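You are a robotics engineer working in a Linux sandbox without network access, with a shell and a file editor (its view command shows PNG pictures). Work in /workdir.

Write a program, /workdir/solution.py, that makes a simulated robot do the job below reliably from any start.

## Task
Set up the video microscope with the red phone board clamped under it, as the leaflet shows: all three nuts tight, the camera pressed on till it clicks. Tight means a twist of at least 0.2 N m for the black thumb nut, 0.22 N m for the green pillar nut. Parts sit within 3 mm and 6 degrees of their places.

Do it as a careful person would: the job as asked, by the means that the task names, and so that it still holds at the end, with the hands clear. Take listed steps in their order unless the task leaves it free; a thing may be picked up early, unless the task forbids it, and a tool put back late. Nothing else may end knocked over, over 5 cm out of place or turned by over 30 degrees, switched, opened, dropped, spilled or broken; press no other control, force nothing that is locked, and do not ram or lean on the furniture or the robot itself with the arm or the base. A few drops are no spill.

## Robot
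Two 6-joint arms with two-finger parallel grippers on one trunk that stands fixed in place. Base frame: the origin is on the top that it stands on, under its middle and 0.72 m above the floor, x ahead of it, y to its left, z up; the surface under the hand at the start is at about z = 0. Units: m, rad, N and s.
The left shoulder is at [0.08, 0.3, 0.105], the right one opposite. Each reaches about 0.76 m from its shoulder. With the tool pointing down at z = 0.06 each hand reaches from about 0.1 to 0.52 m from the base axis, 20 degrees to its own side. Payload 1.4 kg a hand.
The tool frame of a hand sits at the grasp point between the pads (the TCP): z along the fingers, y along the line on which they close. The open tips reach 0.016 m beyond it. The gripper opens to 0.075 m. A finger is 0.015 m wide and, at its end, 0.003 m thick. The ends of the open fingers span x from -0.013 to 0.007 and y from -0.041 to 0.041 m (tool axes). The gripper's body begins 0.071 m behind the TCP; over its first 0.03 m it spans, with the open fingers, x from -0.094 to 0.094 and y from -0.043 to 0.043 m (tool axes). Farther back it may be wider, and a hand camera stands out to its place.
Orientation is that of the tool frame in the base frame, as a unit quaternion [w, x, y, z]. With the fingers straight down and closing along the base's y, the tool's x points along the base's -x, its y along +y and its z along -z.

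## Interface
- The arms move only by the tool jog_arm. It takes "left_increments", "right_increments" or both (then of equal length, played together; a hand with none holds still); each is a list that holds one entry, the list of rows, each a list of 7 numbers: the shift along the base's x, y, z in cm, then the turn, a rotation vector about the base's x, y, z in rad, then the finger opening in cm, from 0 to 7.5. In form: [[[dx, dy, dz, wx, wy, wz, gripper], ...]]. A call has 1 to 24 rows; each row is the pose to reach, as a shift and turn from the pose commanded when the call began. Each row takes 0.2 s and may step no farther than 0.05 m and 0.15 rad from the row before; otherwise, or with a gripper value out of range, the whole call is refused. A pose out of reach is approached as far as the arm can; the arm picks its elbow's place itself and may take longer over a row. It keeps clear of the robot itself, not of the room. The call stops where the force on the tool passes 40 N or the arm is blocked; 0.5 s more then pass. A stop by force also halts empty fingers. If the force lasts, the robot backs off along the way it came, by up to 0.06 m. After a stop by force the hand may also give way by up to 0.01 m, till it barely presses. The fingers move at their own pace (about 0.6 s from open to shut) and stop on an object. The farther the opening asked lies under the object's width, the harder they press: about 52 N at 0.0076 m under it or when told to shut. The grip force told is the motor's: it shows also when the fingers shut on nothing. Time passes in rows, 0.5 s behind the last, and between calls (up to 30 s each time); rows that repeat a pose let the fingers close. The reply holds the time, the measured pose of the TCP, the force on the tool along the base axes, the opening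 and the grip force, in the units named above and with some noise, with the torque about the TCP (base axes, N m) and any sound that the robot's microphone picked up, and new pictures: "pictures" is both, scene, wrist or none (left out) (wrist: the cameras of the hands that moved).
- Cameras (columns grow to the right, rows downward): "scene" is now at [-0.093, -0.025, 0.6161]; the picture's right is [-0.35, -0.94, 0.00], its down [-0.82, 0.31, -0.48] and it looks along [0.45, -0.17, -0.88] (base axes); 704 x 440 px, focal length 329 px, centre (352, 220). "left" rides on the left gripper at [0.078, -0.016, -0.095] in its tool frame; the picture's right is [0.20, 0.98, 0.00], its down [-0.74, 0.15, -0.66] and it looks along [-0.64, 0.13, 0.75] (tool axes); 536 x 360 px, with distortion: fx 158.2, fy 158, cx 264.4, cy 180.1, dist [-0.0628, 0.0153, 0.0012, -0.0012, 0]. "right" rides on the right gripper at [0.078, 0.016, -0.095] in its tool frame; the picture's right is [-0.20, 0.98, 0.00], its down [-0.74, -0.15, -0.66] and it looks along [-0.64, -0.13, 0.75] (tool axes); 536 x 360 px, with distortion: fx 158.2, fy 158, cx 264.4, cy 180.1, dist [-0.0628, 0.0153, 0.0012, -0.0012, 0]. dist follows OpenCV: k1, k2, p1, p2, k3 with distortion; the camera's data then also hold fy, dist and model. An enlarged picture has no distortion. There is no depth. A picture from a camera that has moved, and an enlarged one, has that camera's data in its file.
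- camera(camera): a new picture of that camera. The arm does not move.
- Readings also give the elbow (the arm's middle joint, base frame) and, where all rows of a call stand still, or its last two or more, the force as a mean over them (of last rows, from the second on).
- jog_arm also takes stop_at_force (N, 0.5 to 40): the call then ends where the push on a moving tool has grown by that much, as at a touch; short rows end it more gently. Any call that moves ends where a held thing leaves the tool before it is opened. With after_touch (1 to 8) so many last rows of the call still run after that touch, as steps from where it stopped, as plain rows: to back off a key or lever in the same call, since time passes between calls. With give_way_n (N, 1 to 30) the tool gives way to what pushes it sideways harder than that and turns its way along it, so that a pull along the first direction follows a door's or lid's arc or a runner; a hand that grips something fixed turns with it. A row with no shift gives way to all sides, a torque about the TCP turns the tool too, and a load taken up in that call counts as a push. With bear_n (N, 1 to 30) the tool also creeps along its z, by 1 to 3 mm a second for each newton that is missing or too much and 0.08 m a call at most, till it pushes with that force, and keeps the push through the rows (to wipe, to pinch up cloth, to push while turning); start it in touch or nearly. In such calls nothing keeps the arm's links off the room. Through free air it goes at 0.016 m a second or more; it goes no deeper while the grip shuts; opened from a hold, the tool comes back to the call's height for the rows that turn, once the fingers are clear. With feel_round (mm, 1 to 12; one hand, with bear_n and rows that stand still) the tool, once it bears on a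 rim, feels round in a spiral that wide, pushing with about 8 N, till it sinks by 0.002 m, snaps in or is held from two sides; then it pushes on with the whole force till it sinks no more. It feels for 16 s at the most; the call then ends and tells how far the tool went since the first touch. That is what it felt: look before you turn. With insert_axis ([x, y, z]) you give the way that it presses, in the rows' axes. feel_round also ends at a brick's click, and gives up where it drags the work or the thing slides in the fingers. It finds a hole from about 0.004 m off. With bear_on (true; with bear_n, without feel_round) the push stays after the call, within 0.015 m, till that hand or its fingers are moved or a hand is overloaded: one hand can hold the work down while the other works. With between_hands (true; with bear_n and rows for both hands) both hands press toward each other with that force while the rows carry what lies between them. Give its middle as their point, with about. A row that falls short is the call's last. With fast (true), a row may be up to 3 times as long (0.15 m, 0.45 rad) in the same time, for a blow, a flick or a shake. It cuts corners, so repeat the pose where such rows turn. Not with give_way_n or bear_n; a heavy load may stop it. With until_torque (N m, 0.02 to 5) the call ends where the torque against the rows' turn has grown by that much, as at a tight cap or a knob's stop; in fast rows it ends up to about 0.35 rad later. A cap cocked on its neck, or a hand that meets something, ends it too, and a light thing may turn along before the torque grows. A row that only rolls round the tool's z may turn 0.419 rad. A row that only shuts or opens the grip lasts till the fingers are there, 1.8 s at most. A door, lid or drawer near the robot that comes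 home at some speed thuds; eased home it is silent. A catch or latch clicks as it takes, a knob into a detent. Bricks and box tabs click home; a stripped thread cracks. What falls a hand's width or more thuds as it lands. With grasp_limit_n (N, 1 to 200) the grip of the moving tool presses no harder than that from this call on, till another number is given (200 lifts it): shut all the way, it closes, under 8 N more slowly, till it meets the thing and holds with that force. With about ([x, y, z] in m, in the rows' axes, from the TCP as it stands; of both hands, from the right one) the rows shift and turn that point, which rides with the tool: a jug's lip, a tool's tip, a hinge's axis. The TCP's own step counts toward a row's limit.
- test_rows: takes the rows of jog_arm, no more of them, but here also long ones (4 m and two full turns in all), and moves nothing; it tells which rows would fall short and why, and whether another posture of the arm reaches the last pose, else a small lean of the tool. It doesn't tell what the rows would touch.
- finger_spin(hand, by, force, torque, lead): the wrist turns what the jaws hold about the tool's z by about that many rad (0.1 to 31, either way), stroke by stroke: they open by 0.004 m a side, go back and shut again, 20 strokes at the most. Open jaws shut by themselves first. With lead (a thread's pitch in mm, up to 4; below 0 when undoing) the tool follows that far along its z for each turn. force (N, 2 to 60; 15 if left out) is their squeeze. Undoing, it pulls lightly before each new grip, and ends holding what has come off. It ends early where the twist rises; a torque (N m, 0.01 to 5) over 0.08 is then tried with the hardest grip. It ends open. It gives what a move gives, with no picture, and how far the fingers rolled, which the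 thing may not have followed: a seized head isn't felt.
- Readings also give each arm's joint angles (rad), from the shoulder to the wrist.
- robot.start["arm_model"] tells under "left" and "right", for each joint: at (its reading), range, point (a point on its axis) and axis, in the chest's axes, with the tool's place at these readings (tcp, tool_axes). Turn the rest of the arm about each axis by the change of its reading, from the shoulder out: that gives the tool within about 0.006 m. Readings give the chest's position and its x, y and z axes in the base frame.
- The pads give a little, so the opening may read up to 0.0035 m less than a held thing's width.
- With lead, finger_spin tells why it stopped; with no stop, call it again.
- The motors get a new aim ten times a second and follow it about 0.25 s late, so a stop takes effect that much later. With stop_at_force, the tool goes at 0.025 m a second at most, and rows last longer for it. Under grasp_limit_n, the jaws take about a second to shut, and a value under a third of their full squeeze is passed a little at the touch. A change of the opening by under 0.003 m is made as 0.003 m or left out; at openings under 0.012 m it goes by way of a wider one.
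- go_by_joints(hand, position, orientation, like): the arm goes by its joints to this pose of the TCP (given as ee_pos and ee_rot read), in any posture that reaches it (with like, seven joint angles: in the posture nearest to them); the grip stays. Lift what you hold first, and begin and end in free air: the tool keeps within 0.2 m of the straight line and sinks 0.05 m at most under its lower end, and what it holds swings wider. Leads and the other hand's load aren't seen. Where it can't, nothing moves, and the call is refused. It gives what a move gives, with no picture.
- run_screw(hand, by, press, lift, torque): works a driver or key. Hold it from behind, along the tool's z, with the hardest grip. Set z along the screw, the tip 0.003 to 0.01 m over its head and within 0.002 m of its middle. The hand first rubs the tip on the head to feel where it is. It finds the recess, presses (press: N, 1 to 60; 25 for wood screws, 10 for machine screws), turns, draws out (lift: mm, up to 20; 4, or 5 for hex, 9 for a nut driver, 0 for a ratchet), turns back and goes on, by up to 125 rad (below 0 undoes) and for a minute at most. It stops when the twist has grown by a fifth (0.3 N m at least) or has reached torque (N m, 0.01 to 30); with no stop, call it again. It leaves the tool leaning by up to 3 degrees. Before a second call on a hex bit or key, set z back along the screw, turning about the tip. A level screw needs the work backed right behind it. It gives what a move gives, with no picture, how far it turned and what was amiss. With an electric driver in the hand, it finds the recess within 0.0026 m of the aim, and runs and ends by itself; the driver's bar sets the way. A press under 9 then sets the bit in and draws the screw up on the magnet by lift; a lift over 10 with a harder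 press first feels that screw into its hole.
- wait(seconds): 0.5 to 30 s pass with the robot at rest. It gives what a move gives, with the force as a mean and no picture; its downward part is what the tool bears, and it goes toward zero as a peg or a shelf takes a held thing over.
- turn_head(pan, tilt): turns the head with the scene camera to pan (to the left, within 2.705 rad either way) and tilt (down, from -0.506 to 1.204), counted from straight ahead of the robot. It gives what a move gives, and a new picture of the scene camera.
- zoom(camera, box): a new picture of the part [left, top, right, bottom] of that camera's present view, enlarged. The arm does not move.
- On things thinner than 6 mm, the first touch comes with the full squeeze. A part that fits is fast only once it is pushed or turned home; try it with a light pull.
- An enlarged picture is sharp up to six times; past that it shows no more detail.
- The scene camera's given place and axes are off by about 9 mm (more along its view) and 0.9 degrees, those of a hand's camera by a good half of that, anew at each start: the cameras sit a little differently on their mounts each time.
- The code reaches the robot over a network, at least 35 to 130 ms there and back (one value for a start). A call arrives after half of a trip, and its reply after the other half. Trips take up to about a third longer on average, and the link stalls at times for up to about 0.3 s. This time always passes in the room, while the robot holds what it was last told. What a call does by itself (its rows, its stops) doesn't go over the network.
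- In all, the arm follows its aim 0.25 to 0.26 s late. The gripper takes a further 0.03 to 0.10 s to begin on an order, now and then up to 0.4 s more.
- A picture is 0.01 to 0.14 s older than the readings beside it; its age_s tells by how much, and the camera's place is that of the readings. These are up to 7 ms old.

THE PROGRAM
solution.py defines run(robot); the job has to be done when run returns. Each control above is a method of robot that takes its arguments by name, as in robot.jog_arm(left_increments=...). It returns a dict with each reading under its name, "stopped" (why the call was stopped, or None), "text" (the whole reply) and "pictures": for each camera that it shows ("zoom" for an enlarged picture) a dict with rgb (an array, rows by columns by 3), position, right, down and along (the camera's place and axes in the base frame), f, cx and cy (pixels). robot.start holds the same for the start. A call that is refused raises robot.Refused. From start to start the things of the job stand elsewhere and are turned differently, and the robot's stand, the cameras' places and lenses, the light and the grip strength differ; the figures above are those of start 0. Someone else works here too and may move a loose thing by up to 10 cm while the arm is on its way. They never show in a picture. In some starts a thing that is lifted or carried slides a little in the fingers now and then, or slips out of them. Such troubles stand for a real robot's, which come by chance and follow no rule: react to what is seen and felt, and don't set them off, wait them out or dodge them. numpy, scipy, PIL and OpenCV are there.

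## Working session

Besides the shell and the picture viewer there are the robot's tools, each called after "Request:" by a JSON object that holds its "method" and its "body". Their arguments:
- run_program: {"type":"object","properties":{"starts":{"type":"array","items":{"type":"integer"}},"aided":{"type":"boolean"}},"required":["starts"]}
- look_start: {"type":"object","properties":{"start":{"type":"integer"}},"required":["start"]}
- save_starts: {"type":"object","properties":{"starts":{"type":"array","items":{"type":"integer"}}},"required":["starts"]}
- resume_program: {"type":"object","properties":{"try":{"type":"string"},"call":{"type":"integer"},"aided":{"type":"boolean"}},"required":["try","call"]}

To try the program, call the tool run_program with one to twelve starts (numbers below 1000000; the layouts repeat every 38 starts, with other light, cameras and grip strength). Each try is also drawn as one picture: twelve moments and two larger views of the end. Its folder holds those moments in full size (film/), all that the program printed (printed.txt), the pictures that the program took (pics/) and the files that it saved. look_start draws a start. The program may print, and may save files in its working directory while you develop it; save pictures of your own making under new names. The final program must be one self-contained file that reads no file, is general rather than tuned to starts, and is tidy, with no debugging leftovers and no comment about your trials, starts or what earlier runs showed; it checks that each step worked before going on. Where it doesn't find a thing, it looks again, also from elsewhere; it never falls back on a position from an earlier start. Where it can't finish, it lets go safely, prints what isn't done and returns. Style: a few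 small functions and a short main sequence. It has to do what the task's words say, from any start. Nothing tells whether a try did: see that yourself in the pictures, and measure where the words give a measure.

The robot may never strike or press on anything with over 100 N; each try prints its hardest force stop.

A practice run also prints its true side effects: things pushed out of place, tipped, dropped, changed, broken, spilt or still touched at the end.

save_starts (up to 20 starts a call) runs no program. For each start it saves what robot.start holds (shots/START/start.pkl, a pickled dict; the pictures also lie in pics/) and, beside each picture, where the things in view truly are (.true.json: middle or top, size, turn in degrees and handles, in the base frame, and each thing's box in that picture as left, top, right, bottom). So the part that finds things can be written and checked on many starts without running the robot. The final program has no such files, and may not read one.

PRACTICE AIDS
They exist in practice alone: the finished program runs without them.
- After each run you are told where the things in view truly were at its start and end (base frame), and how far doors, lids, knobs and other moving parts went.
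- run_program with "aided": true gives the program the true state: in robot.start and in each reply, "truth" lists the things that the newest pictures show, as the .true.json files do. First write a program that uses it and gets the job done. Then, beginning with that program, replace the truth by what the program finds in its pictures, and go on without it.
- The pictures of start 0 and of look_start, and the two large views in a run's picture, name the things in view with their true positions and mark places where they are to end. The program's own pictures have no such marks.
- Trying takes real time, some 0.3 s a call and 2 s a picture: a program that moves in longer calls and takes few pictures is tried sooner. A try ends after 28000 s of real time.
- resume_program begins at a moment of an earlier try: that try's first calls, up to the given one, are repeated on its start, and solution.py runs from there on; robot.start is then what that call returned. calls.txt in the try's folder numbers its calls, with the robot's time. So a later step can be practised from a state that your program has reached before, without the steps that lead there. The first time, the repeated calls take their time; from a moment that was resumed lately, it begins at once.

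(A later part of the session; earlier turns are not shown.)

```bash
cd /workdir; cat dev/src/15_models* dev/src/40_belief* dev/src/60_bench*
```

```text
# ---------------------------------------------------------------- the kit

WHITE, BLACK, STEEL, GREY = (228, 230, 230), (62, 62, 68), (185, 188, 194), (118, 125, 145)
TEAL, RED, GOLD, ORANGE = (60, 160, 175), (160, 65, 65), (215, 185, 90), (210, 110, 55)
GREEN, BLUE, YELLOW, BRIGHT = (40, 140, 72), (30, 72, 158), (235, 215, 95), (250, 255, 255)
PILLAR_X, PILLAR_TOP, STUD_Y, STUD_TOP = 83.0, 199.0, 66.0, 46.5


def corner_guides(inner, outer, start, z0, z1, colour):
    """The four L-shaped guides round a seat."""
    legs = (inner[0], outer[0], start[1], outer[1]), (start[0], outer[0], inner[1], outer[1])
    return [Solid(rect(sx * x0, sx * x1, sy * y0, sy * y1), z0, z1, colour, fillet=0.3)
            for sx in (1, -1) for sy in (1, -1) for x0, x1, y0, y1 in legs]


def pin(radius, x, y, z0, z1):
    return Solid(disc(radius, x, y), z0, z1, STEEL, edges=False)


def sleeve(height, colour):
    return Solid(square(30, 2), 0, height, colour, holes=[(square(20.5), 0)], fillet=0.1)


def nut(radius, hub, bore, colour):
    return Shape([Solid(disc(radius), 5, 15, colour, holes=[(disc(bore), 0)], fillet=0.6), Solid(disc(hub), 0, 5, colour, fillet=0.4)])


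def stand_shape():
    """Its origin is on the table under the middle of the board's seat, and x points at the pillar."""
    solids = [Solid(rect(-55, 105, -100, 100, 10), 0, 16, WHITE, fillet=1.5),
              *corner_guides((29.2, 52.7), (31.5, 55.5), (16.5, 40.5), 16, 20.6, BLACK),
              Solid(square(20, 0, PILLAR_X), 16, 172, (235, 238, 242), metal=True),
              Solid(square(20, 0, PILLAR_X), 172, 177, (200, 203, 210), top=square(14, 0, PILLAR_X), edges=False),
              pin(4, PILLAR_X, 0, 177, PILLAR_TOP)]
    for side in (1, -1):
        solids += [Solid(rect(-10, 10, 57.1 * side, 90 * side), 16, 22.6, BLACK, fillet=0.3),
                   pin(3, 0, STUD_Y * side, 22.6, STUD_TOP), pin(2.5, 0, 83 * side, 22.6, 30)]
    return Shape(solids)


STAND = stand_shape()
CRADLE = Shape([Solid(rect(-28, 28, -52, 52, 3), 0, 5, TEAL, fillet=0.3),
                *corner_guides((20.25, 46.2), (23.4, 49.4), (13.3, 39.2), 5, 7, TEAL)])
BOARD = Shape([Solid(rect(-19.9, 19.9, -46, 46, 1.5), 0, 1.7, RED, fillet=0.2), Solid(rect(-14.3, 15.1, 11.7, 35.5), 1.7, 2.6, STEEL),
               Solid(rect(2.5, 15.2, -12.3, 6.6), 1.7, 2.6, STEEL), Solid(rect(-12.8, 1.4, -30.4, -15.9), 1.7, 2.2, BLACK)])
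CLAMP = Shape([Solid(rect(-10, 10, -25, 24), 0, 8, GOLD, holes=[(disc(3.6), 0), (disc(3, 0, 17), 0)], fillet=0.3)])
THUMB_NUT, PILLAR_NUT = nut(13.1, 6, 3.3, BLACK), nut(17.1, 7.7, 4.3, GREEN)
LONG_SPACER, SHORT_SPACER = Shape([sleeve(55, BLACK)]), Shape([sleeve(20, ORANGE)])
WASHER = Shape([Solid(disc(16), 0, 5, (195, 198, 208), holes=[(disc(4.6), 0)], fillet=0.3)])
LAMP = Shape([sleeve(22, WHITE), Solid(rect(-56, -15, -8, 8), 0, 12, WHITE, fillet=0.8),
              Solid(disc(29, -PILLAR_X), 0, 16, WHITE, holes=[(disc(18.9, -PILLAR_X), 0)], fillet=0.5),
              Solid(disc(26.9, -PILLAR_X), 16, 16.2, YELLOW, holes=[(disc(20.9, -PILLAR_X), 16)])])
FOCUS_ARM = Shape([sleeve(40, GREY), Solid(rect(-42, -15, -13, 13), 0, 40, GREY, fillet=1.5),
                   Solid(rect(-60, -42, -9, 9), 0, 18, GREY, fillet=0.5),
                   Solid(disc(26, -PILLAR_X), 0, 18, GREY, holes=[(disc(18.4, -PILLAR_X), 0)], fillet=0.1),
                   Solid(disc(12), -25, 25, BLACK, at=pose((-29, 0, 22), rx(PI / 2)))])
BRACKET = Shape([sleeve(24, BLACK), Solid(rect(-8, 8, -26, -15), 0, 24, BLACK, fillet=0.5),
                 Solid(rect(-10.4, 10.4, -143, -26), 0, 24, BLACK, holes=[(rect(-7.6, 7.6, -140, -28.6), 5)], fillet=0.3)])
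LENS = Shape([Solid(disc(18), 0, 35, BLACK), Solid(disc(22), 35, 66.8, BLACK), Solid(disc(22), 66.8, 69.4, BRIGHT),
              Solid(disc(22), 69.4, 75.5, BLACK, fillet=0.3), Solid(disc(12.4), 75.5, 84, BLACK),
              Solid(disc(12.4), 84, 86, STEEL, top=disc(9.7)), Solid(disc(9), 86, 86.1, (45, 55, 125))])
CAMERA = Shape([Solid(disc(22), 0, 26.1, BLUE), Solid(disc(22), 26.1, 27.6, BRIGHT), Solid(disc(22), 27.6, 36, BLUE),
                Solid(disc(22), 36, 40, BLUE, top=disc(19)), Solid(disc(12), 40, 40.1, (80, 80, 88))])
MONITOR = Shape([Solid(rect(-7, 7, -55, 55), 0, 78, WHITE, fillet=2, metal=True),
                 Solid(rect(23.9, 73.7, -48.8, 48.8), 7, 7.2, (55, 65, 62), at=pose(R=ry(-PI / 2)))])
BLOCK = Shape([Solid(rect(-13, 13, -42, 42, 3), 0, 8, BLACK, fillet=0.5)])
HOLDER = Shape([Solid(rect(-18, 18, -40, 40, 2), 0, 4, BLACK, fillet=0.4),
                *[Solid(rect(7.7 * side, 11 * side, -35, 35), 4, 17, BLACK, fillet=0.4) for side in (1, -1)]])


# ---------------------------------------------------------------- the robot's own shape

FINGER = np.array([[-62, -95, 3.5, 30], [-45, -59.5, 3, 21.9], [-10.9, -27.8, 0.4, 7.8], [16, -5.3, 0, 3.2]])
FINGER_EDGE, TIP = 7.0, 16.0        # FINGER's rows: z, least x, inner and outer face; its other edge is straight


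@lru_cache(maxsize=64)
def fingers(opening, grown=0.0):
    """The two fingers in the tool frame."""
    solids = []
    for side in (1, -1):
        levels = [rect(x - grown, FINGER_EDGE + grown, side * (opening / 2 + inner), side * (opening / 2 + outer + grown))
                  for _, x, inner, outer in FINGER]
        solids += [Solid(levels[k], FINGER[k, 0], FINGER[k + 1, 0] + grown * (k == 2), (50, 50, 54), top=levels[k + 1],
                         fillet=0.8, edges=k > 0 and not grown) for k in range(3)]
    return Shape(solids)


def bar(radius, z0, z1, x=0.0, y=0.0, at=None):
    return Solid(square(2 * radius, radius / 2) + (x, y), z0, z1, BLACK, at=at, edges=False)


PALM = Shape([Solid(rect(-99, 9, -48, 48), -112, -60, BLACK, edges=False), bar(33, -170, -112, -44), bar(44, -255, -165, -44),
              Solid(rect(9, 100, -28, 28), -122, -97, BLACK, edges=False)])
UPPER_LINK, FORE_LINK = Shape([bar(36, -32, 190), bar(50, 190, 305)]), Shape([bar(36, -25, 285, -55)])
FOOT = Shape([bar(40, 0, 135), Solid(rect(-37, 37, -101, 101), 0, 8, BLACK, edges=False)])
FOOT_ZONE, COLUMN_ZONE = Zone((0, -68, 42), (0, 68, 42), 42), Zone((0, 0, 60), (0, 0, 100), 58)    # the robot keeps out of these
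MAST = Shape([bar(54, 0, 15), bar(38, 15, 70), bar(24, 50, 560, at=pose(R=ry(-0.31)))]), pose((14, 0, 0))


@lru_cache(maxsize=64)
def hand_balls(opening, camera_y):
    """Balls (x, y, z, radius) that fill the gripper and its camera, in the tool frame."""
    balls = []
    for z in (14.4, 9, 2, -6, -15, -25, -37, -50):
        x, inner, outer = (np.interp(z, FINGER[:, 0], FINGER[:, k]) for k in (1, 2, 3))
        r = (outer - inner) / 2
        balls += [(u, side * (opening / 2 + inner + r), z, r) for side in (1, -1)
                  for u in np.linspace(x + r, FINGER_EDGE - r, 3 if z > 0 else 5)]
    balls += [(x, y, -77, 15) for x in np.linspace(-82, -8, 5) for y in (-30, -10, 10, 30)]
    balls += [(x, side * (opening / 2 + 16), -64, 12) for x in (-83, -44, -5) for side in (1, -1)]
    balls += [(-44, 0, -112, 32), (-44, 0, -145, 32), (-82, 0, -102, 14), (-44, 0, -180, 44)]
    return np.array(balls + [(79, camera_y, -97, 13), (92, camera_y, -117, 13), (58, camera_y / 2, -110, 14), (26, 0, -110, 14)])


# ---------------------------------------------------------------- what is known, and how well

def lever(r):
    """Turns a rigid move about one point into the same move about a point r farther on."""
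    return np.block([[np.eye(3), np.cross(r, np.eye(3))], [np.zeros((3, 3)), np.eye(3)]])


def both(R):
    return np.kron(np.eye(2), R)


def spread(shift, turn):
    """The covariance of a move with those errors, each one number or three."""
    return np.diag(np.r_[np.broadcast_to(shift, 3), np.broadcast_to(turn, 3)] ** 2)


class Belief:
    """A Kalman filter over the errors of the joint readings, of the cameras' mounts and of all things' poses."""
    SIZE = 6 * 32

    def __init__(self):
        self.P, self.owners, self.used = np.zeros((self.SIZE, self.SIZE)), [], 0

    def claim(self, owner, cov):
        slot = slice(self.used, self.used + len(cov))
        self.P[slot, slot], self.used = cov, slot.stop
        self.owners.append(owner)
        return slot

    def observe(self, H, info, pull):
        """Takes in a measurement of H x, given as its information and that times its deviation."""
        gain = self.P @ H.T @ np.linalg.inv(np.eye(len(H)) + info @ H @ self.P @ H.T)
        change = gain @ pull
        self.P = self.P - gain @ info @ H @ self.P
        self.P = (self.P + self.P.T) / 2
        for owner in self.owners:
            owner.nudge(change[owner.slot])

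    def fade(self, slot, kept, cov):
        """Keeps only that share of what is known in the slot, and adds new doubt."""
        self.P[slot] *= np.reshape(kept, (-1, 1))
        self.P[:, slot] *= kept
        self.P[slot, slot] += cov


class Frame:
    """An uncertain pose that rides on a parent frame (None: the base)."""

    def __init__(self, belief, parent, local, cov):
        self.belief, self.parent, self.local, self.slot = belief, parent, local, belief.claim(self, cov)

    @property
    def T(self):
        return self.local if self.parent is None else self.parent.T @ self.local

    def nudge(self, change):
        self.local = moved(self.local, change)

    def slope(self, other=None):
        """How its pose moves with each of the filter's unknowns, in the base frame or as seen from another."""
        H = np.zeros((6, Belief.SIZE))
        H[:, self.slot] = np.eye(6) if self.parent is None else both(self.parent.T[:3, :3])
        for frame, sign in ((self.parent, 1), (other, -1)):
            if frame is not None:
                H += sign * lever(self.T[:3, 3] - frame.T[:3, 3]) @ frame.slope()
        return H

    def doubt(self, other=None):
        H = self.slope(other)
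        return H @ self.belief.P @ H.T

    def loosen(self, cov):
        self.belief.fade(self.slot, 1.0, cov)

    def put(self, parent, T, cov):
        """Forgets where it was."""
        self.parent, self.local = parent, T if parent is None else inv(parent.T) @ T
        self.belief.fade(self.slot, 0.0, cov)

    def attach(self, parent):
        """From now on it rides on that frame."""
        back, A = np.eye(4) if parent is None else inv(parent.T), np.eye(Belief.SIZE)
        A[self.slot] = both(back[:3, :3]) @ self.slope(parent)
        self.belief.P = A @ self.belief.P @ A.T
        self.parent, self.local = parent, back @ self.T


# ---------------------------------------------------------------- the bench: things, looking and finding a way

ROUND = 24                                        # the symmetry given to round things
ON_TABLE = spread((25, 25, 0.1), (0.001, 0.001, 0.2))
MODEL_ERROR = spread(0.12, 0.003)
GIRTH = np.repeat([74.0, 97.5], [8, 4])           # the robot keeps its arms apart as if their spines were this thick


class Thing(Frame):
    """Something with a shape. It lies at height rest till it is moved, and looks the same after each 1/symmetry turn."""

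    def __init__(self, belief, name, shape, symmetry=1, rest=0.0):
        super().__init__(belief, None, pose(), spread(0, 0))
        self.name, self.shape, self.symmetry, self.rest = name, shape, symmetry, rest
        self.found = self.mapped = self.dropped = self.seated = False

    @property
    def middle(self):
        return apply(self.T, self.shape.middle)

    @property
    def corners(self):
        return apply(self.T, self.shape.corners)

    @property
    def upright(self):
        return self.T[2, 2] > 0.7

    def lose(self):
        self.attach(None)
        self.found, self.dropped, self.rest = False, True, 0.0

    def turns(self):
        return [pose(R=rz(2 * PI * k / self.symmetry)) for k in range(self.symmetry)]

    def lies(self):
        """The ways in which it may lie on the table: upright or, if it is round or square and has fallen, on its side."""
        lies = [pose((0, 0, self.rest)), pose((0, 0, self.shape.hi[0]), ry(PI / 2))]
        return lies if self.dropped and self.symmetry >= 4 and self.shape.hi[2] > 10 else lies[:1]


class Clutter:
    """How far points are from whatever else stands about: all that could lie behind pixels which don't show bare mat."""
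    CELL, CORNER, COUNT = 10.0, np.array([-400.0, -1100.0, 0.0]), (140, 220, 72)

    def __init__(self, surveys):
        floor = np.stack(np.meshgrid(*map(np.arange, self.COUNT[:2]), 0, indexing='ij'), -1)[:, :, 0] * self.CELL + self.CORNER
        free, mat = np.zeros((*floor.shape[:2], 30), bool), np.zeros(floor.shape[:2], bool)
        for survey in surveys:
            survey.camera.recall(survey.view)
            bare = cv2.morphologyEx(survey.mat.astype(np.uint8), cv2.MORPH_OPEN, np.ones((7, 7))) > 0
            clear = cv2.morphologyEx((bare | survey.covered).astype(np.uint8), cv2.MORPH_CLOSE, np.ones((5, 5))) > 0
            for level in reversed(range(free.shape[2])):
                pixels = survey.view.project(floor + UP * level * self.CELL)
                inside = survey.view.inside(pixels)
                free[..., level] |= inside & (survey.lookup(clear, pixels) | survey.lookup(survey.robot, pixels) & (floor[..., 0] < 150))
            mat |= inside & survey.lookup(bare, pixels)
        labels, _ = ndimage.label(ndimage.binary_opening(mat))
        rows = np.argwhere(labels == np.bincount(labels[labels > 0]).argmax())
        table = cv2.fillConvexPoly(np.zeros(mat.shape, np.uint8), cv2.convexHull(np.r_[rows, rows * (0, 1)][:, ::-1].astype(np.int32)), 1)
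        height = np.where(free.any(2), np.minimum((free.argmax(2) + 1) // 2, 8), self.COUNT[2])
        height[floor[..., 0] < 20] = 0
        self.set_heights(ndimage.median_filter(np.where(table, height, self.COUNT[2]), 2))

    def set_heights(self, height):
        self.height, self.room = height, np.full(self.COUNT, np.inf, np.float32)
        for level in np.unique(height[height > 0]):
            aside, above = ndimage.distance_transform_edt(height < level), np.maximum(np.arange(self.COUNT[2]) - level + 1, 0)
            self.room = np.minimum(self.room, self.CELL * np.hypot(aside[..., None], above, dtype=np.float32))

    def distance(self, points):
        return ndimage.map_coordinates(self.room, ((points - self.CORNER) / self.CELL).T, order=1, mode='nearest')


class Bench:
    def __init__(self, robot):
        self.robot, self.belief = robot, Belief()
        self.arms = [Arm(robot, self.belief, hand) for hand in SIDE]
        self.arms[1].other, self.arms[0].other = self.arms
        self.head = Head(robot, self.belief)
        self.plan = None
        self.things, self.surveys, self.clutter, self.chance = [], [], None, np.random.default_rng(0)
        self.jaws, self.stand = Thing(self.belief, 'fingers', None), self.add(Thing(self.belief, 'stand', STAND))

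    def add(self, thing):
        self.things.append(thing)
        return thing

    @property
    def parts(self):
        return [thing for thing in self.things if isinstance(thing, Part)]

    def scene(self, *without):
        return [(thing.shape, thing.T) for thing in self.things if thing.found and thing not in without]

    def robot_bodies(self):
        return [body for arm in self.arms for body in arm.bodies(arm.q)] + [MAST]

    def see(self, view, camera, thing, slack=None, least=0.45, others=None):
        """Fits the thing to the view and learns from that; tells whether it is there.

        slack tells which frames may have slipped, and how far; it is emptied when the view shows that they have.
        """
        view.T = camera.T
        if others is None:
            arm = camera.parent
            others = self.scene(thing) + (self.robot_bodies() if camera is self.head else arm.bodies(arm.q)[:1] + arm.other.bodies(arm.other.q))
        doubt = thing.doubt(camera) + MODEL_ERROR
        fit = locate(view, thing.shape, thing.T, doubt, others)
        if slack:
            known, enough = self.belief.P.copy(), max(0.5 * fit.count, 35 + 0.6 * thing.shape.radius)
            for frame, cov in slack.items():
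                frame.loosen(cov)
            wide = thing.doubt(camera) + MODEL_ERROR
            if fit.score < 0.85:
                far = locate(view, thing.shape, thing.T, wide, others)
                fit = far if far.score > max(fit.score + 0.15, 0.6) and far.count > enough else fit
            surprise = gap(thing.T, fit.T)
            if fit.score < 0.6 or fit.count <= enough or surprise @ (np.linalg.inv(doubt) - np.linalg.inv(wide)) @ surprise < 14:
                self.belief.P = known
            else:
                slack.clear()
        return fit.count >= 12 and fit.score >= least and self.learn(camera, thing, fit)

    def learn(self, camera, thing, fit):
        """Takes in a fit, allowing for a model that is a little off, most of all in the distance that its size tells."""
        carry, sight = lever(fit.T[:3, 3] - fit.middle), np.r_[fit.middle - camera.T[:3, 3], 0, 0, 0] * 0.2 / thing.shape.radius
        soften = np.linalg.inv(np.eye(6) + fit.info @ (carry @ MODEL_ERROR @ carry.T + np.outer(sight, sight)))
        self.belief.observe(thing.slope(camera), soften @ fit.info, soften @ (fit.pull + fit.info @ gap(thing.T, fit.T)))
        return True

    def look(self, camera, things, slack=None, points=None):
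        """Takes one picture of the things and gives those that it shows. The slack goes for the first and the last."""
        points = np.concatenate([thing.corners for thing in things]) if points is None else points
        if not camera.face(points):
            return []
        view = camera.zoom(points, 16.0 if slack else 8.0)
        return [thing for thing in things if self.see(view, camera, thing, slack if thing in (things[0], things[-1]) else None)]

    def look_round(self, arm, things, slack, points=None):
        """Looks from both hands and from the head. If one of them finds a slip, those before it look again."""
        cameras, shown = [arm.camera, arm.other.camera, self.head], []
        for k, camera in enumerate(cameras):
            unused = bool(slack)
            shown += self.look(camera, things, slack, points)
            if unused and not slack:
                cameras += cameras[:k]
        return shown

    def clearance(self, arm, path, opening, load=None, without=(), beside=(PARKED,)):
        """The least room round the arm, and round a load (points in the tool frame), at each of these joint angles.

        beside lists the joint angles that the other arm takes meanwhile.
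        """
        balls = np.array([arm.balls(q, opening) for q in path])
        if load is not None:
            balls = np.concatenate([balls, [np.c_[apply(fk(arm.hand, q), load), np.zeros(len(load))] for q in path]], 1)
        radius = balls[..., 3] + np.minimum(0.3 * balls[..., 3], 5)
        room = np.minimum(balls[..., 2] + 6, self.clutter.distance(balls[..., :3].reshape(-1, 3)).reshape(radius.shape) + 6) - radius
        own = [(FOOT_ZONE, arm.foot), (FOOT, arm.foot), MAST]
        others = [(FOOT_ZONE, arm.other.foot), (COLUMN_ZONE, arm.other.foot), *(body for q in beside for body in arm.other.bodies(q))]
        for bodies, extra in ((self.scene(*without), 0), (own, 4), (others, 7)):
            for shape, T in bodies:
                local = apply(inv(T), balls[..., :3])
                near = ((local > shape.lo - radius[..., None] - 40) & (local < shape.hi + radius[..., None] + 40)).all(-1)
                room[near] = np.minimum(room[near], shape.distance(local[near]) - radius[near] - extra)
        for k, q in enumerate(path):
            upper = apply(inv(pose(links(arm.hand, q)[0], rz(q[0]) @ ry(q[1]))), balls[k, 6:, :3])
            room[k, 6:] = np.minimum(room[k, 6:], UPPER_LINK.distance(upper) - radius[k, 6:] - 6)
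        apart = cdist(np.concatenate([arm.spine(q) for q in path]), np.concatenate([arm.other.spine(q) for q in beside]))
        apart = apart - np.tile(GIRTH, len(path))[:, None] - np.tile(GIRTH, len(beside))
        return np.minimum(room.min(1), 2 * apart.reshape(len(path), -1).min(1)).clip(max=40)

    def travel(self, arm, q, opening=None):
        """Takes the arm to those joint angles, with the other one out of the way. The fingers only move in free air."""
        self.park(arm.other)
        if opening not in (None, arm.opening):
            self.swing(arm, Route(self, arm, arm.target).climb(arm.target)[-1])
            arm.grip(opening)
        self.swing(arm, q)

    def park(self, arm):
        if np.abs(arm.q - PARKED).max() > 0.15:
            self.swing(arm, PARKED)

    def swing(self, arm, q):
        for _ in range(3):
            try:
                return arm.swing(*Route(self, arm, q).find())
            except Stopped as stop:
                print(f'The {arm.hand} arm was held up: {stop}')
        raise Trouble(f'the {arm.hand} arm does not get through')


class Route:
    """The search for a way along which an arm, with what it holds, can swing to a goal."""

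    def __init__(self, bench, arm, goal):
        self.bench, self.arm, self.ends = bench, arm, [arm.target, goal]
        self.load = None if arm.held is None else apply(arm.held.local, arm.held.shape.sketch)
        self.chance, self.checked, self.ample = bench.chance, {}, 22
        self.tight = self.room(self.ends) - 2

    def room(self, path):
        arm = self.arm
        room = self.bench.clearance(arm, path, arm.width if arm.held else max(arm.width, arm.opening), self.load, [arm.held], [arm.other.q])
        return np.where([arm.nimble(q) for q in path], room, np.minimum(room, 0))

    def tips(self, path):
        return np.array([fk(self.arm.hand, q)[:3, 3] for q in path])

    def free(self, path):
        """Where there is room enough; near its ends the way may be as tight as they are."""
        away = np.linalg.norm(self.tips(path)[:, None] - self.tips(self.ends), axis=2)
        return self.room(path) > np.minimum((self.tight + self.ample / 150 * away).min(1), self.ample)

    def climb(self, q):
        """Short steps from q toward ever more room."""
        steps = []
        for _ in range(10):
            J = jacobian(self.arm.hand, q) * np.array([[1], [1], [1], [160], [160], [160]])
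            tries = q + (unit(self.chance.normal(size=(40, 6)) + (0, 0, 1, 0, 0, 0)) * 22) @ J @ np.linalg.inv(J.T @ J + 900 * np.eye(6))
            room = self.room(tries)
            q = tries[room.argmax()]
            steps.append(q)
            if room.max() > 34:
                break
        return steps

    def shortest(self, nodes):
        """The shortest chain of nodes from the first to the second with all its links free, or None."""
        spots = np.c_[np.array(nodes) * (60, 60, 60, 60, 60, 40), self.tips(nodes)]
        cost = np.linalg.norm(spots[:, None] - spots, axis=2) ** 1.05 + 40
        while True:
            for (a, b), free in self.checked.items():
                cost[a, b] = cost[b, a] = cost[a, b] if free else np.inf
            before, chain = dijkstra(cost, indices=1, return_predecessors=True)[1], [0]
            if before[0] < 0 or len(self.checked) > 900:
                return None
            while chain[-1] != 1:
                chain.append(before[chain[-1]])
            for link in zip(chain, chain[1:]):
                if link not in self.checked:
                    self.checked[link] = self.free(joint_steps(self.arm.hand, nodes[link[0]], nodes[link[1]], 12.0, 0.1)).all()
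                if not self.checked[link]:
                    break
            else:
                return [nodes[k] for k in chain[1:]]

    def find(self):
        nodes = list(self.ends)
        for attempt, self.ample in enumerate((22, 22, 22, 15, 15, 10, 10)):
            stops, self.checked = [], {link: free for link, free in self.checked.items() if free or attempt not in (3, 5)}
            for end in self.ends:
                steps = self.climb(end)
                tucked = np.r_[steps[-1][0], -0.45, 1.2, 1.2, 0, steps[-1][5]]
                stops += steps + [steps[-1] + share * (tucked - steps[-1]) - (0, rise, 0, 0, 0, 0) + self.chance.normal(0, 0.1 * attempt, 6)
                                  for share in (0, 0.2, 0.45, 0.9) for rise in (0, 0.15, 0.35) if share or rise]
            nodes += [q for q, free in zip(stops, self.free(stops)) if free]
            way = self.shortest(nodes)
            if way:
                return way
        raise Trouble('there is no clear way for the arm')
```

```bash
cd /workdir; cat dev/src/70_plan*
```

```text
# ---------------------------------------------------------------- choosing a hand and a grasp

TILTS = np.radians([-60, -50, -40, -30, -20, -10, 0, 10, 20, 30, 40, 45, 50, 55, 60, 70])
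SIDE_TILTS = np.radians([40, 45, 50, 55, 60, 70, 80, 90, 100, 115, 130, 140])          # for a part that lies on its side
PAD = np.array([(x, 0, z) for x in np.linspace(-7, 7, 8) for z in np.linspace(-8, TIP, 17)])
STANDOFF = 32.0                                   # how far the hand stays back before and after a grasp


@dataclass(frozen=True)
class Pinch:
    """Where a part can be held: between faces that far apart across a level direction, with the tips down to low."""
    width: float
    low: float
    high: float
    across: float = 0.0
    at: tuple = (0.0, 0.0)
    cost: float = 0.0
    squeeze: float = FULL_SQUEEZE

    def tool(self, side, tilt):
        """The tool's pose in the part's frame; its fingers lean by tilt about the line on which they close."""
        R = rz(self.across + side * PI / 2) @ ry(PI - tilt)
        pad = PAD @ R.T
        bottom = pad[:, 2].min()
        middle = pad[pad[:, 2] - bottom < self.high - self.low].mean(0)
        return pose((self.at[0] - middle[0], self.at[1] - middle[1], self.low - bottom), R)


@dataclass
class Seat:
    """Where a part belongs on a host. It meets its guide entry mm higher, fits it closely from snug mm, and may be let go below let_go mm."""
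    host: Thing
    local: np.ndarray
    entry: float
    snug: float
    let_go: float = 0.0
    twist: float = 0.0
    click: bool = False

    @property
    def T(self):
        return self.host.T @ self.local


class Part(Thing):
    def __init__(self, belief, name, shape, symmetry, pinches, seat, rest=0.0):
        super().__init__(belief, name, shape, symmetry, rest)
        self.pinches, self.seat, self.loose = pinches, seat, bool(seat.twist or seat.click)
        self.failed, self.origin, self.in_reach = [], None, False

    @property
    def miss(self):
        """Its offset from its seat."""
        return self.T[:3, 3] - self.seat.T[:3, 3]

    @property
    def near_seat(self):
        return (self.seat.host.seated or self.seat.host.shape is STAND) and norm(self.miss[:2]) < 12 and self.miss[2] > -6 and self.upright

    @property
    def engaged(self):
        """Whether it is well on its guide."""
        return self.near_seat and norm(self.miss[:2]) < 5 and self.miss[2] < self.seat.snug - 3.2

    @property
    def home(self):
        """Whether it is on its seat; what lies between low guides must not ride on them."""
        miss, rise = gap(self.seat.T, self.T), (self.corners - apply(self.seat.T, self.shape.corners))[:, 2].max()
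        return self.found and norm(miss[:3]) < 2.5 and norm(miss[3:]) < 0.08 and (self.seat.snug > 6 or rise < 1.3 + 0.4 * len(self.failed))


@dataclass
class Plan:
    """One move of a part, from where it lies to its seat or to a stopover."""
    part: Part
    arm: Arm
    pinch: Pinch
    grasp: np.ndarray                             # the tool's pose in the part's frame
    cost: float
    skew: float = 0.0                             # by how much the closing fingers have to turn the part
    plumb: tuple = (0, 0, 1)                      # about this axis of its own
    pick_turn: np.ndarray = None                  # which of the part's like sides faces the hand, where it lies
    seat_turn: np.ndarray = None                  # and on its seat
    drop: float = 0.0                             # how far above the seat the hand has to let go
    sweep: float = 0.0                            # how far it can turn a nut clockwise from there
    stopover: np.ndarray = None                   # where on the table the part is to go instead

    @property
    def approach(self):
        """The tool's pose in the part's frame before the fingers close."""
        pivot = pose((*self.pinch.at, self.grasp[2, 3]))
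        return pivot @ pose(R=rot(np.multiply(self.skew, self.plumb))) @ inv(pivot) @ self.grasp

    @property
    def opening(self):
        return min(self.pinch.width + 13 + 50 * abs(self.skew), WIDE_OPEN)

    @property
    def goal(self):
        return self.part.seat.T @ self.seat_turn

    def like(self, other):
        return self.arm is other.arm and self.pinch is other.pinch and norm(gap(self.grasp, other.grasp)[3:]) < 0.2


def backed(T, distance):
    return T @ pose((0, 0, -distance))


def strain(bench, arm, poses, opening, without=()):
    """A cost for taking the tool through these poses; infinite if it can't be done."""
    path = [arm.solve(T) for T in poses]
    if any(q is None for q in path):
        return np.inf
    room = bench.clearance(arm, [ik(arm.hand, lifted(T, 2.0)) if T[2, 3] < 60 else q for T, q in zip(poses, path)], opening, without=without).min()
    leeway, stretch = min(arm.leeway(q) for q in path), min(q[2] for q in path)
    if room < 0.5:
        return np.inf
    return max(0, 1 - room / 6) + max(0, 1 - leeway / 0.15) + max(0, 0.9 - stretch) + 0.2 * abs(path[0][4]) + 0.05 * abs(path[0][5])


def in_sight(arm, q, points, bodies):
    """Which of the points these bodies do not hide from the hand's camera at those joint angles."""
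    eye = (fk(arm.hand, q) @ arm.camera.local)[:3, 3]
    return cast(bodies, eye, unit(points - eye))[0] > np.linalg.norm(points - eye, axis=1) - 1


def hidden(bench, plan, q, T):
    """Whether other things hide most of the part, at that pose, from the hand's camera at those joint angles."""
    return in_sight(plan.arm, q, apply(T, plan.part.shape.sketch), bench.scene(plan.part)).mean() < 0.45


def pick_cost(bench, plan, T, without=()):
    """A cost for taking the part from that pose, or for setting it down there."""
    arm, tool = plan.arm, T @ plan.approach
    cost = strain(bench, arm, [tool, backed(tool, STANDOFF / 2), backed(tool, STANDOFF), lifted(tool, STANDOFF)], plan.opening, without)
    return cost + 2.0 * (cost < np.inf and hidden(bench, plan, ik(arm.hand, backed(tool, STANDOFF)), T))


def seat_cost(bench, plan, T):
    """A cost for setting the part down at T from above, and the height at which it has to be let go."""
    seat, tool, opening = plan.part.seat, lifted(T @ plan.grasp, max(-plan.pinch.low, 0)), plan.pinch.width + 8
    hover = [plan.arm.eased(lifted(tool, height), T[:3, 3] + UP * height) for height in (seat.entry + 6, seat.entry + 14)]
    entering = strain(bench, plan.arm, [lifted(tool, seat.snug + 4), *hover], opening, [plan.part])
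    for drop in np.arange(0, seat.let_go + 0.1, 12) if entering < np.inf else ():
        low = lifted(tool, drop)
        cost = strain(bench, plan.arm, [low, backed(low, STANDOFF), lifted(tool, (drop + seat.entry) / 2)], opening, [plan.part])
        if cost < np.inf:
            return max(entering, cost) + 0.012 * drop, drop
    return np.inf, 0.0


def cheapest(plans):
    return sorted((plan for plan in plans if plan.cost < np.inf), key=lambda plan: plan.cost)


def grasps(bench, part, tilts=TILTS):
    """Ways to hold the part; upright ones are liked better, and those that went wrong before less."""
    plans = [Plan(part, arm, pinch, pinch.tool(side, tilt), pinch.cost + (0.5 * tilt if tilt > 0 else -2 * tilt))
             for arm, pinch, side, tilt in product(bench.arms, part.pinches, (1, -1)[:1 + part.symmetry % 2], tilts)]
    return cheapest(replace(plan, cost=plan.cost + 0.6 * sum(map(plan.like, part.failed))) for plan in plans)


def seatings(bench, part):
    """All ways to hold the part that let a hand set it on its seat."""
    plans = grasps(bench, part)
    for plan in plans:
        costs, drops = np.array([seat_cost(bench, plan, part.seat.T @ turn) for turn in part.turns()]).T
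        best, cost = costs.argmin(), costs.min()
        if part.seat.twist:
            cost, best, steps = min((costs[np.arange(k - n, k + 1)].mean() + 4 / n, k, n) for k in range(ROUND) for n in range(2, 9))
            plan.sweep = steps * 2 * PI / ROUND
        plan.seat_turn, plan.drop = part.turns()[best], drops[best]
        plan.cost += cost
    return cheapest(plans)


def picks(bench, plans, count=1, without=()):
    """The best few of these plans for their part as it lies."""
    best = []
    for plan in plans:
        if len(best) == count and plan.cost > best[-1].cost:
            break
        part, ways = plan.part, []
        turns = part.turns()
        if not part.upright and part.symmetry == 4:
            turns += [pose((0, 0, part.shape.hi[2]), rx(PI)) @ turn for turn in turns]
        for skew in (0, 0.25, -0.25, 0.45, -0.45)[:1 if part.symmetry == ROUND and part.upright else 3 if part.rest else 5]:
            if not ways:
                skewed = [replace(plan, skew=skew, plumb=(part.T @ turn)[2, :3], pick_turn=turn, cost=plan.cost + 6 * abs(skew)) for turn in turns]
                ways = cheapest(replace(way, cost=way.cost + pick_cost(bench, way, part.T @ way.pick_turn, without)) for way in skewed)
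        best = cheapest(best + ways[:1])[:count]
    return best


@contextmanager
def foreseen(bench, part):
    """The bench as it will be when the part's turn has come."""
    earlier = {other: (other.parent, other.local, other.found) for other in bench.parts[:bench.parts.index(part)] if not other.seated}
    for other in earlier:
        other.parent, other.local, other.found = other.seat.host, other.seat.local, True
    yield
    for other, state in earlier.items():
        other.parent, other.local, other.found = state


def free_spots(bench, part, lie=np.eye(4)):
    """Poses for the part, lying so, on open table, the handiest first."""
    grid = np.stack(np.meshgrid(np.arange(0, 640, 10), np.arange(-600, 600, 10), 10.0, indexing='ij'), -1).reshape(-1, 3)
    fixed = bench.scene(part) + [(FOOT_ZONE, arm.foot) for arm in bench.arms] + [MAST]
    room = np.min([bench.clutter.distance(grid)] + [shape.distance(apply(inv(T), grid)) for shape, T in fixed], 0).reshape(64, 120)
    places, spots = grid[(np.abs(grid[:, 0] - 320) < 200) & (np.abs(grid[:, 1]) < 480)] * (1, 1, 0), []
    for turn in np.arange(0, 2 * PI / (part.symmetry if lie[2, 2] > 0.7 else 1) - 0.01, PI / 6):
        T = pose(R=rz(turn)) @ pose(-apply(lie, part.shape.middle) * (1, 1, 0)) @ lie
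        cells = np.round((places[:, None] + apply(T, part.shape.sketch) - grid[0]) / 10).astype(int)
        least = room[cells[..., 0], cells[..., 1]].min(1)
        merit = np.where(least > 17, np.minimum(least, 50) - 0.06 * np.linalg.norm(places - (280, 0, 0), axis=1), -np.inf)
        for _ in range(16):
            best = merit.argmax()
            spots.append((merit[best], pose(places[best]) @ T))
            merit[np.linalg.norm(places - places[best], axis=1) < 70] = -np.inf
    return [T for merit, T in sorted(spots, key=lambda spot: -spot[0]) if merit > -np.inf]


def setting_down(bench, plans, T):
    """The best of these plans for setting their part down at T."""
    part = plans[0].part
    ways = [replace(plan, skew=0, seat_turn=turn) for plan in plans for turn in part.turns()[::max(part.symmetry // 8, 1)]]
    cost, k = min((way.cost + pick_cost(bench, way, T @ way.seat_turn, [part]), k) for k, way in enumerate(ways))
    return replace(ways[k], cost=cost, skew=plans[k * len(plans) // len(ways)].skew, stopover=T)


def first_holds(bench, part):
    """Each hand's best few ways to take the part as it lies."""
    holds = grasps(bench, part, TILTS if part.upright else SIDE_TILTS)
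    return cheapest(way for arm in bench.arms for way in picks(bench, [plan for plan in holds if plan.arm is arm], 6))


def best_stopover(bench, firsts, spots, onward, most=np.inf):
    """One of the first plans, made to end at the spot from which the onward plans cost least, and less than most."""
    part, best = firsts[0].part, None
    with foreseen(bench, part):
        costs = [min(setting_down(bench, onward, T).cost if onward else 9, 9) + k / len(spots) / 2 for k, T in enumerate(spots)]
    for k in np.argsort(costs):
        if costs[k] < most and norm(gap(part.T, spots[k]) * (1, 1, 1, 100, 100, 100 / part.symmetry)) > 40:
            first = setting_down(bench, firsts, spots[k])
            if costs[k] + first.cost / 3 < most:
                most, best = costs[k] + first.cost / 3, first
    return best


def stopover(bench, part, most=np.inf):
    """A plan to stand the part in a place from which it can be seated for less than most, or else in any handy place.

    A part on its side that no hand can stand up is first laid down turned another way.
    """
    firsts = first_holds(bench, part)
    if not firsts:
        return None
    with foreseen(bench, part):
        plans = seatings(bench, part)
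    onward = [plan for arm in bench.arms for plan in [p for p in plans if p.arm is arm][:4]]
    best = best_stopover(bench, firsts, free_spots(bench, part), onward, most)
    if best or part.upright or most < np.inf:
        return best
    return best_stopover(bench, firsts, free_spots(bench, part, part.lies()[-1]), grasps(bench, part, SIDE_TILTS[1:4:2]), 9)


def hindrances(bench, part):
    """The fewest loose parts that have to go before a hand can get at this one."""
    others = [other for other in bench.parts if other.found and not other.seated and other is not part and other.shape is not BOARD]
    others = sorted((other for other in others if norm(other.middle - part.middle) < 300), key=lambda other: -other.shape.radius)
    for other in list(others):
        if picks(bench, grasps(bench, part), without=[o for o in others if o is not other]):
            others.remove(other)
    return others if picks(bench, grasps(bench, part), without=others) else []


def way_out(bench, part, depth=2):
    """A plan to move the part aside or, if it is hemmed in, one that is in its way."""
    plan = None if part.shape is BOARD else stopover(bench, part)
    for other in hindrances(bench, part) if depth and not plan else ():
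        plan = plan or way_out(bench, other, depth - 1)
    return plan


def shut_in(bench, part):
    """Whether the part will be much harder to get at when its turn has come than it is now."""
    now = picks(bench, grasps(bench, part))
    with foreseen(bench, part):
        then = picks(bench, grasps(bench, part))
    return bool(now) and (not then or then[0].cost > now[0].cost + 0.6)


def choose(bench, part):
    """The next move toward getting the part onto its seat."""
    for later in bench.parts[bench.parts.index(part) + 1:] if part.shape is BRACKET else ():
        if later.found and not later.in_reach:
            later.in_reach = True
            if shut_in(bench, later) and (plan := stopover(bench, later)):
                return plan
    plans = seatings(bench, part)
    if not plans:
        raise Hopeless(f'no hand can reach the place of the {part.name}')
    if part.loose and part.engaged:
        return replace(plans[0], pick_turn=pose(R=rz(yaw_of(plans[0].goal) - yaw_of(part.T))))
    for direct in picks(bench, plans, without=[part.seat.host] * (part.shape is BOARD)):
        awkward = direct.cost > plans[0].cost + 1.6 and part.shape is not BOARD
        return awkward and stopover(bench, part, direct.cost - 1.0) or direct
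    if plan := way_out(bench, part):
        return plan
    raise Hopeless(f'no hand can take the {part.name} as it lies')


def add_kit(bench):
    """Enters the parts, in the order of the leaflet."""
    def part(name, shape, symmetry, pinches, host, place, entry, snug=None, turn=0.0, rest=0.0, **fastening):
        seat = Seat(host, pose(place, rz(turn)), entry, snug or entry, **fastening)
        return bench.add(Part(bench.belief, name, shape, symmetry, pinches, seat, rest))

    def on_pillar(name, shape, symmetry, pinches, z):
        return part(name, shape, symmetry, pinches, stand, (PILLAR_X, 0, z), PILLAR_TOP - z, 173 - z, let_go=max(155 - z, 0))

    def by_ring(width, high):
        return [Pinch(width, 2, high, across, (-PILLAR_X, 0), 1.2) for across in np.radians([45, 67, 90, 113, 135])]

    stand = bench.stand
    cradle = part('teal cradle', CRADLE, 2, [Pinch(56, 0.6, 5, squeeze=6)], stand, (0, 0, 16.5), 4.5)
    part('red phone board', BOARD, 1, [Pinch(40, -1.5, 1.7)], cradle, (0, 0, 5), 2, rest=8)
    sides = ('left', STUD_Y, 0), ('right', -STUD_Y, PI)
    for side, y, turn in sides:
        part(f'{side} gold clamp', CLAMP, 1, [Pinch(20, 1, 8), Pinch(49, 2, 8, PI / 2, (0, -0.5), 0.3)], stand, (0, y, 22.6), STUD_TOP - 22.6, turn=turn)
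    for side, y, _ in sides:
        part(f'{side} thumb nut', THUMB_NUT, ROUND, [Pinch(26.2, 5, 15)], stand, (0, y, 30.6), 13, twist=0.2)
    on_pillar('long spacer', LONG_SPACER, 4, [Pinch(30, 37, 55), Pinch(30, 10, 55)], 16)
    on_pillar('ring lamp', LAMP, 1, [Pinch(30, 4, 22, PI / 2), *by_ring(58, 16)], 71)
    on_pillar('orange spacer', SHORT_SPACER, 4, [Pinch(30, 3, 20)], 93)
    focus = on_pillar('focus arm', FOCUS_ARM, 1, [Pinch(30, 22, 40, PI / 2, (3, 0)), *by_ring(52, 18)], 113)
    bracket = on_pillar('monitor bracket', BRACKET, 1, [Pinch(30, 2, 24), *[Pinch(20.8, 2, 24, 0, (0, -y), y / 120) for y in (45, 85)]], 153)
    part('washer', WASHER, ROUND, [Pinch(32, 0.4, 5)], stand, (PILLAR_X, 0, 177), PILLAR_TOP - 177)
    part('green nut', PILLAR_NUT, ROUND, [Pinch(34.2, 5, 15)], stand, (PILLAR_X, 0, 182), 13, twist=0.22)
    lens = part('zoom lens', LENS, ROUND, [Pinch(44, 44, 66)], focus, (-PILLAR_X, 0, -17), 35)
    part('blue camera', CAMERA, ROUND, [Pinch(44, 8, 36)], lens, (0, 0, 75.5), 10.5, click=True)
    part('monitor', MONITOR, 1, [Pinch(14, low, 78, 0, (0, y), 0.004 * abs(y)) for low in (55, 24) for y in (0, 35, -35)],
         bracket, (0, -84.3, 6.5), 17.5, rest=4, let_go=8)
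```

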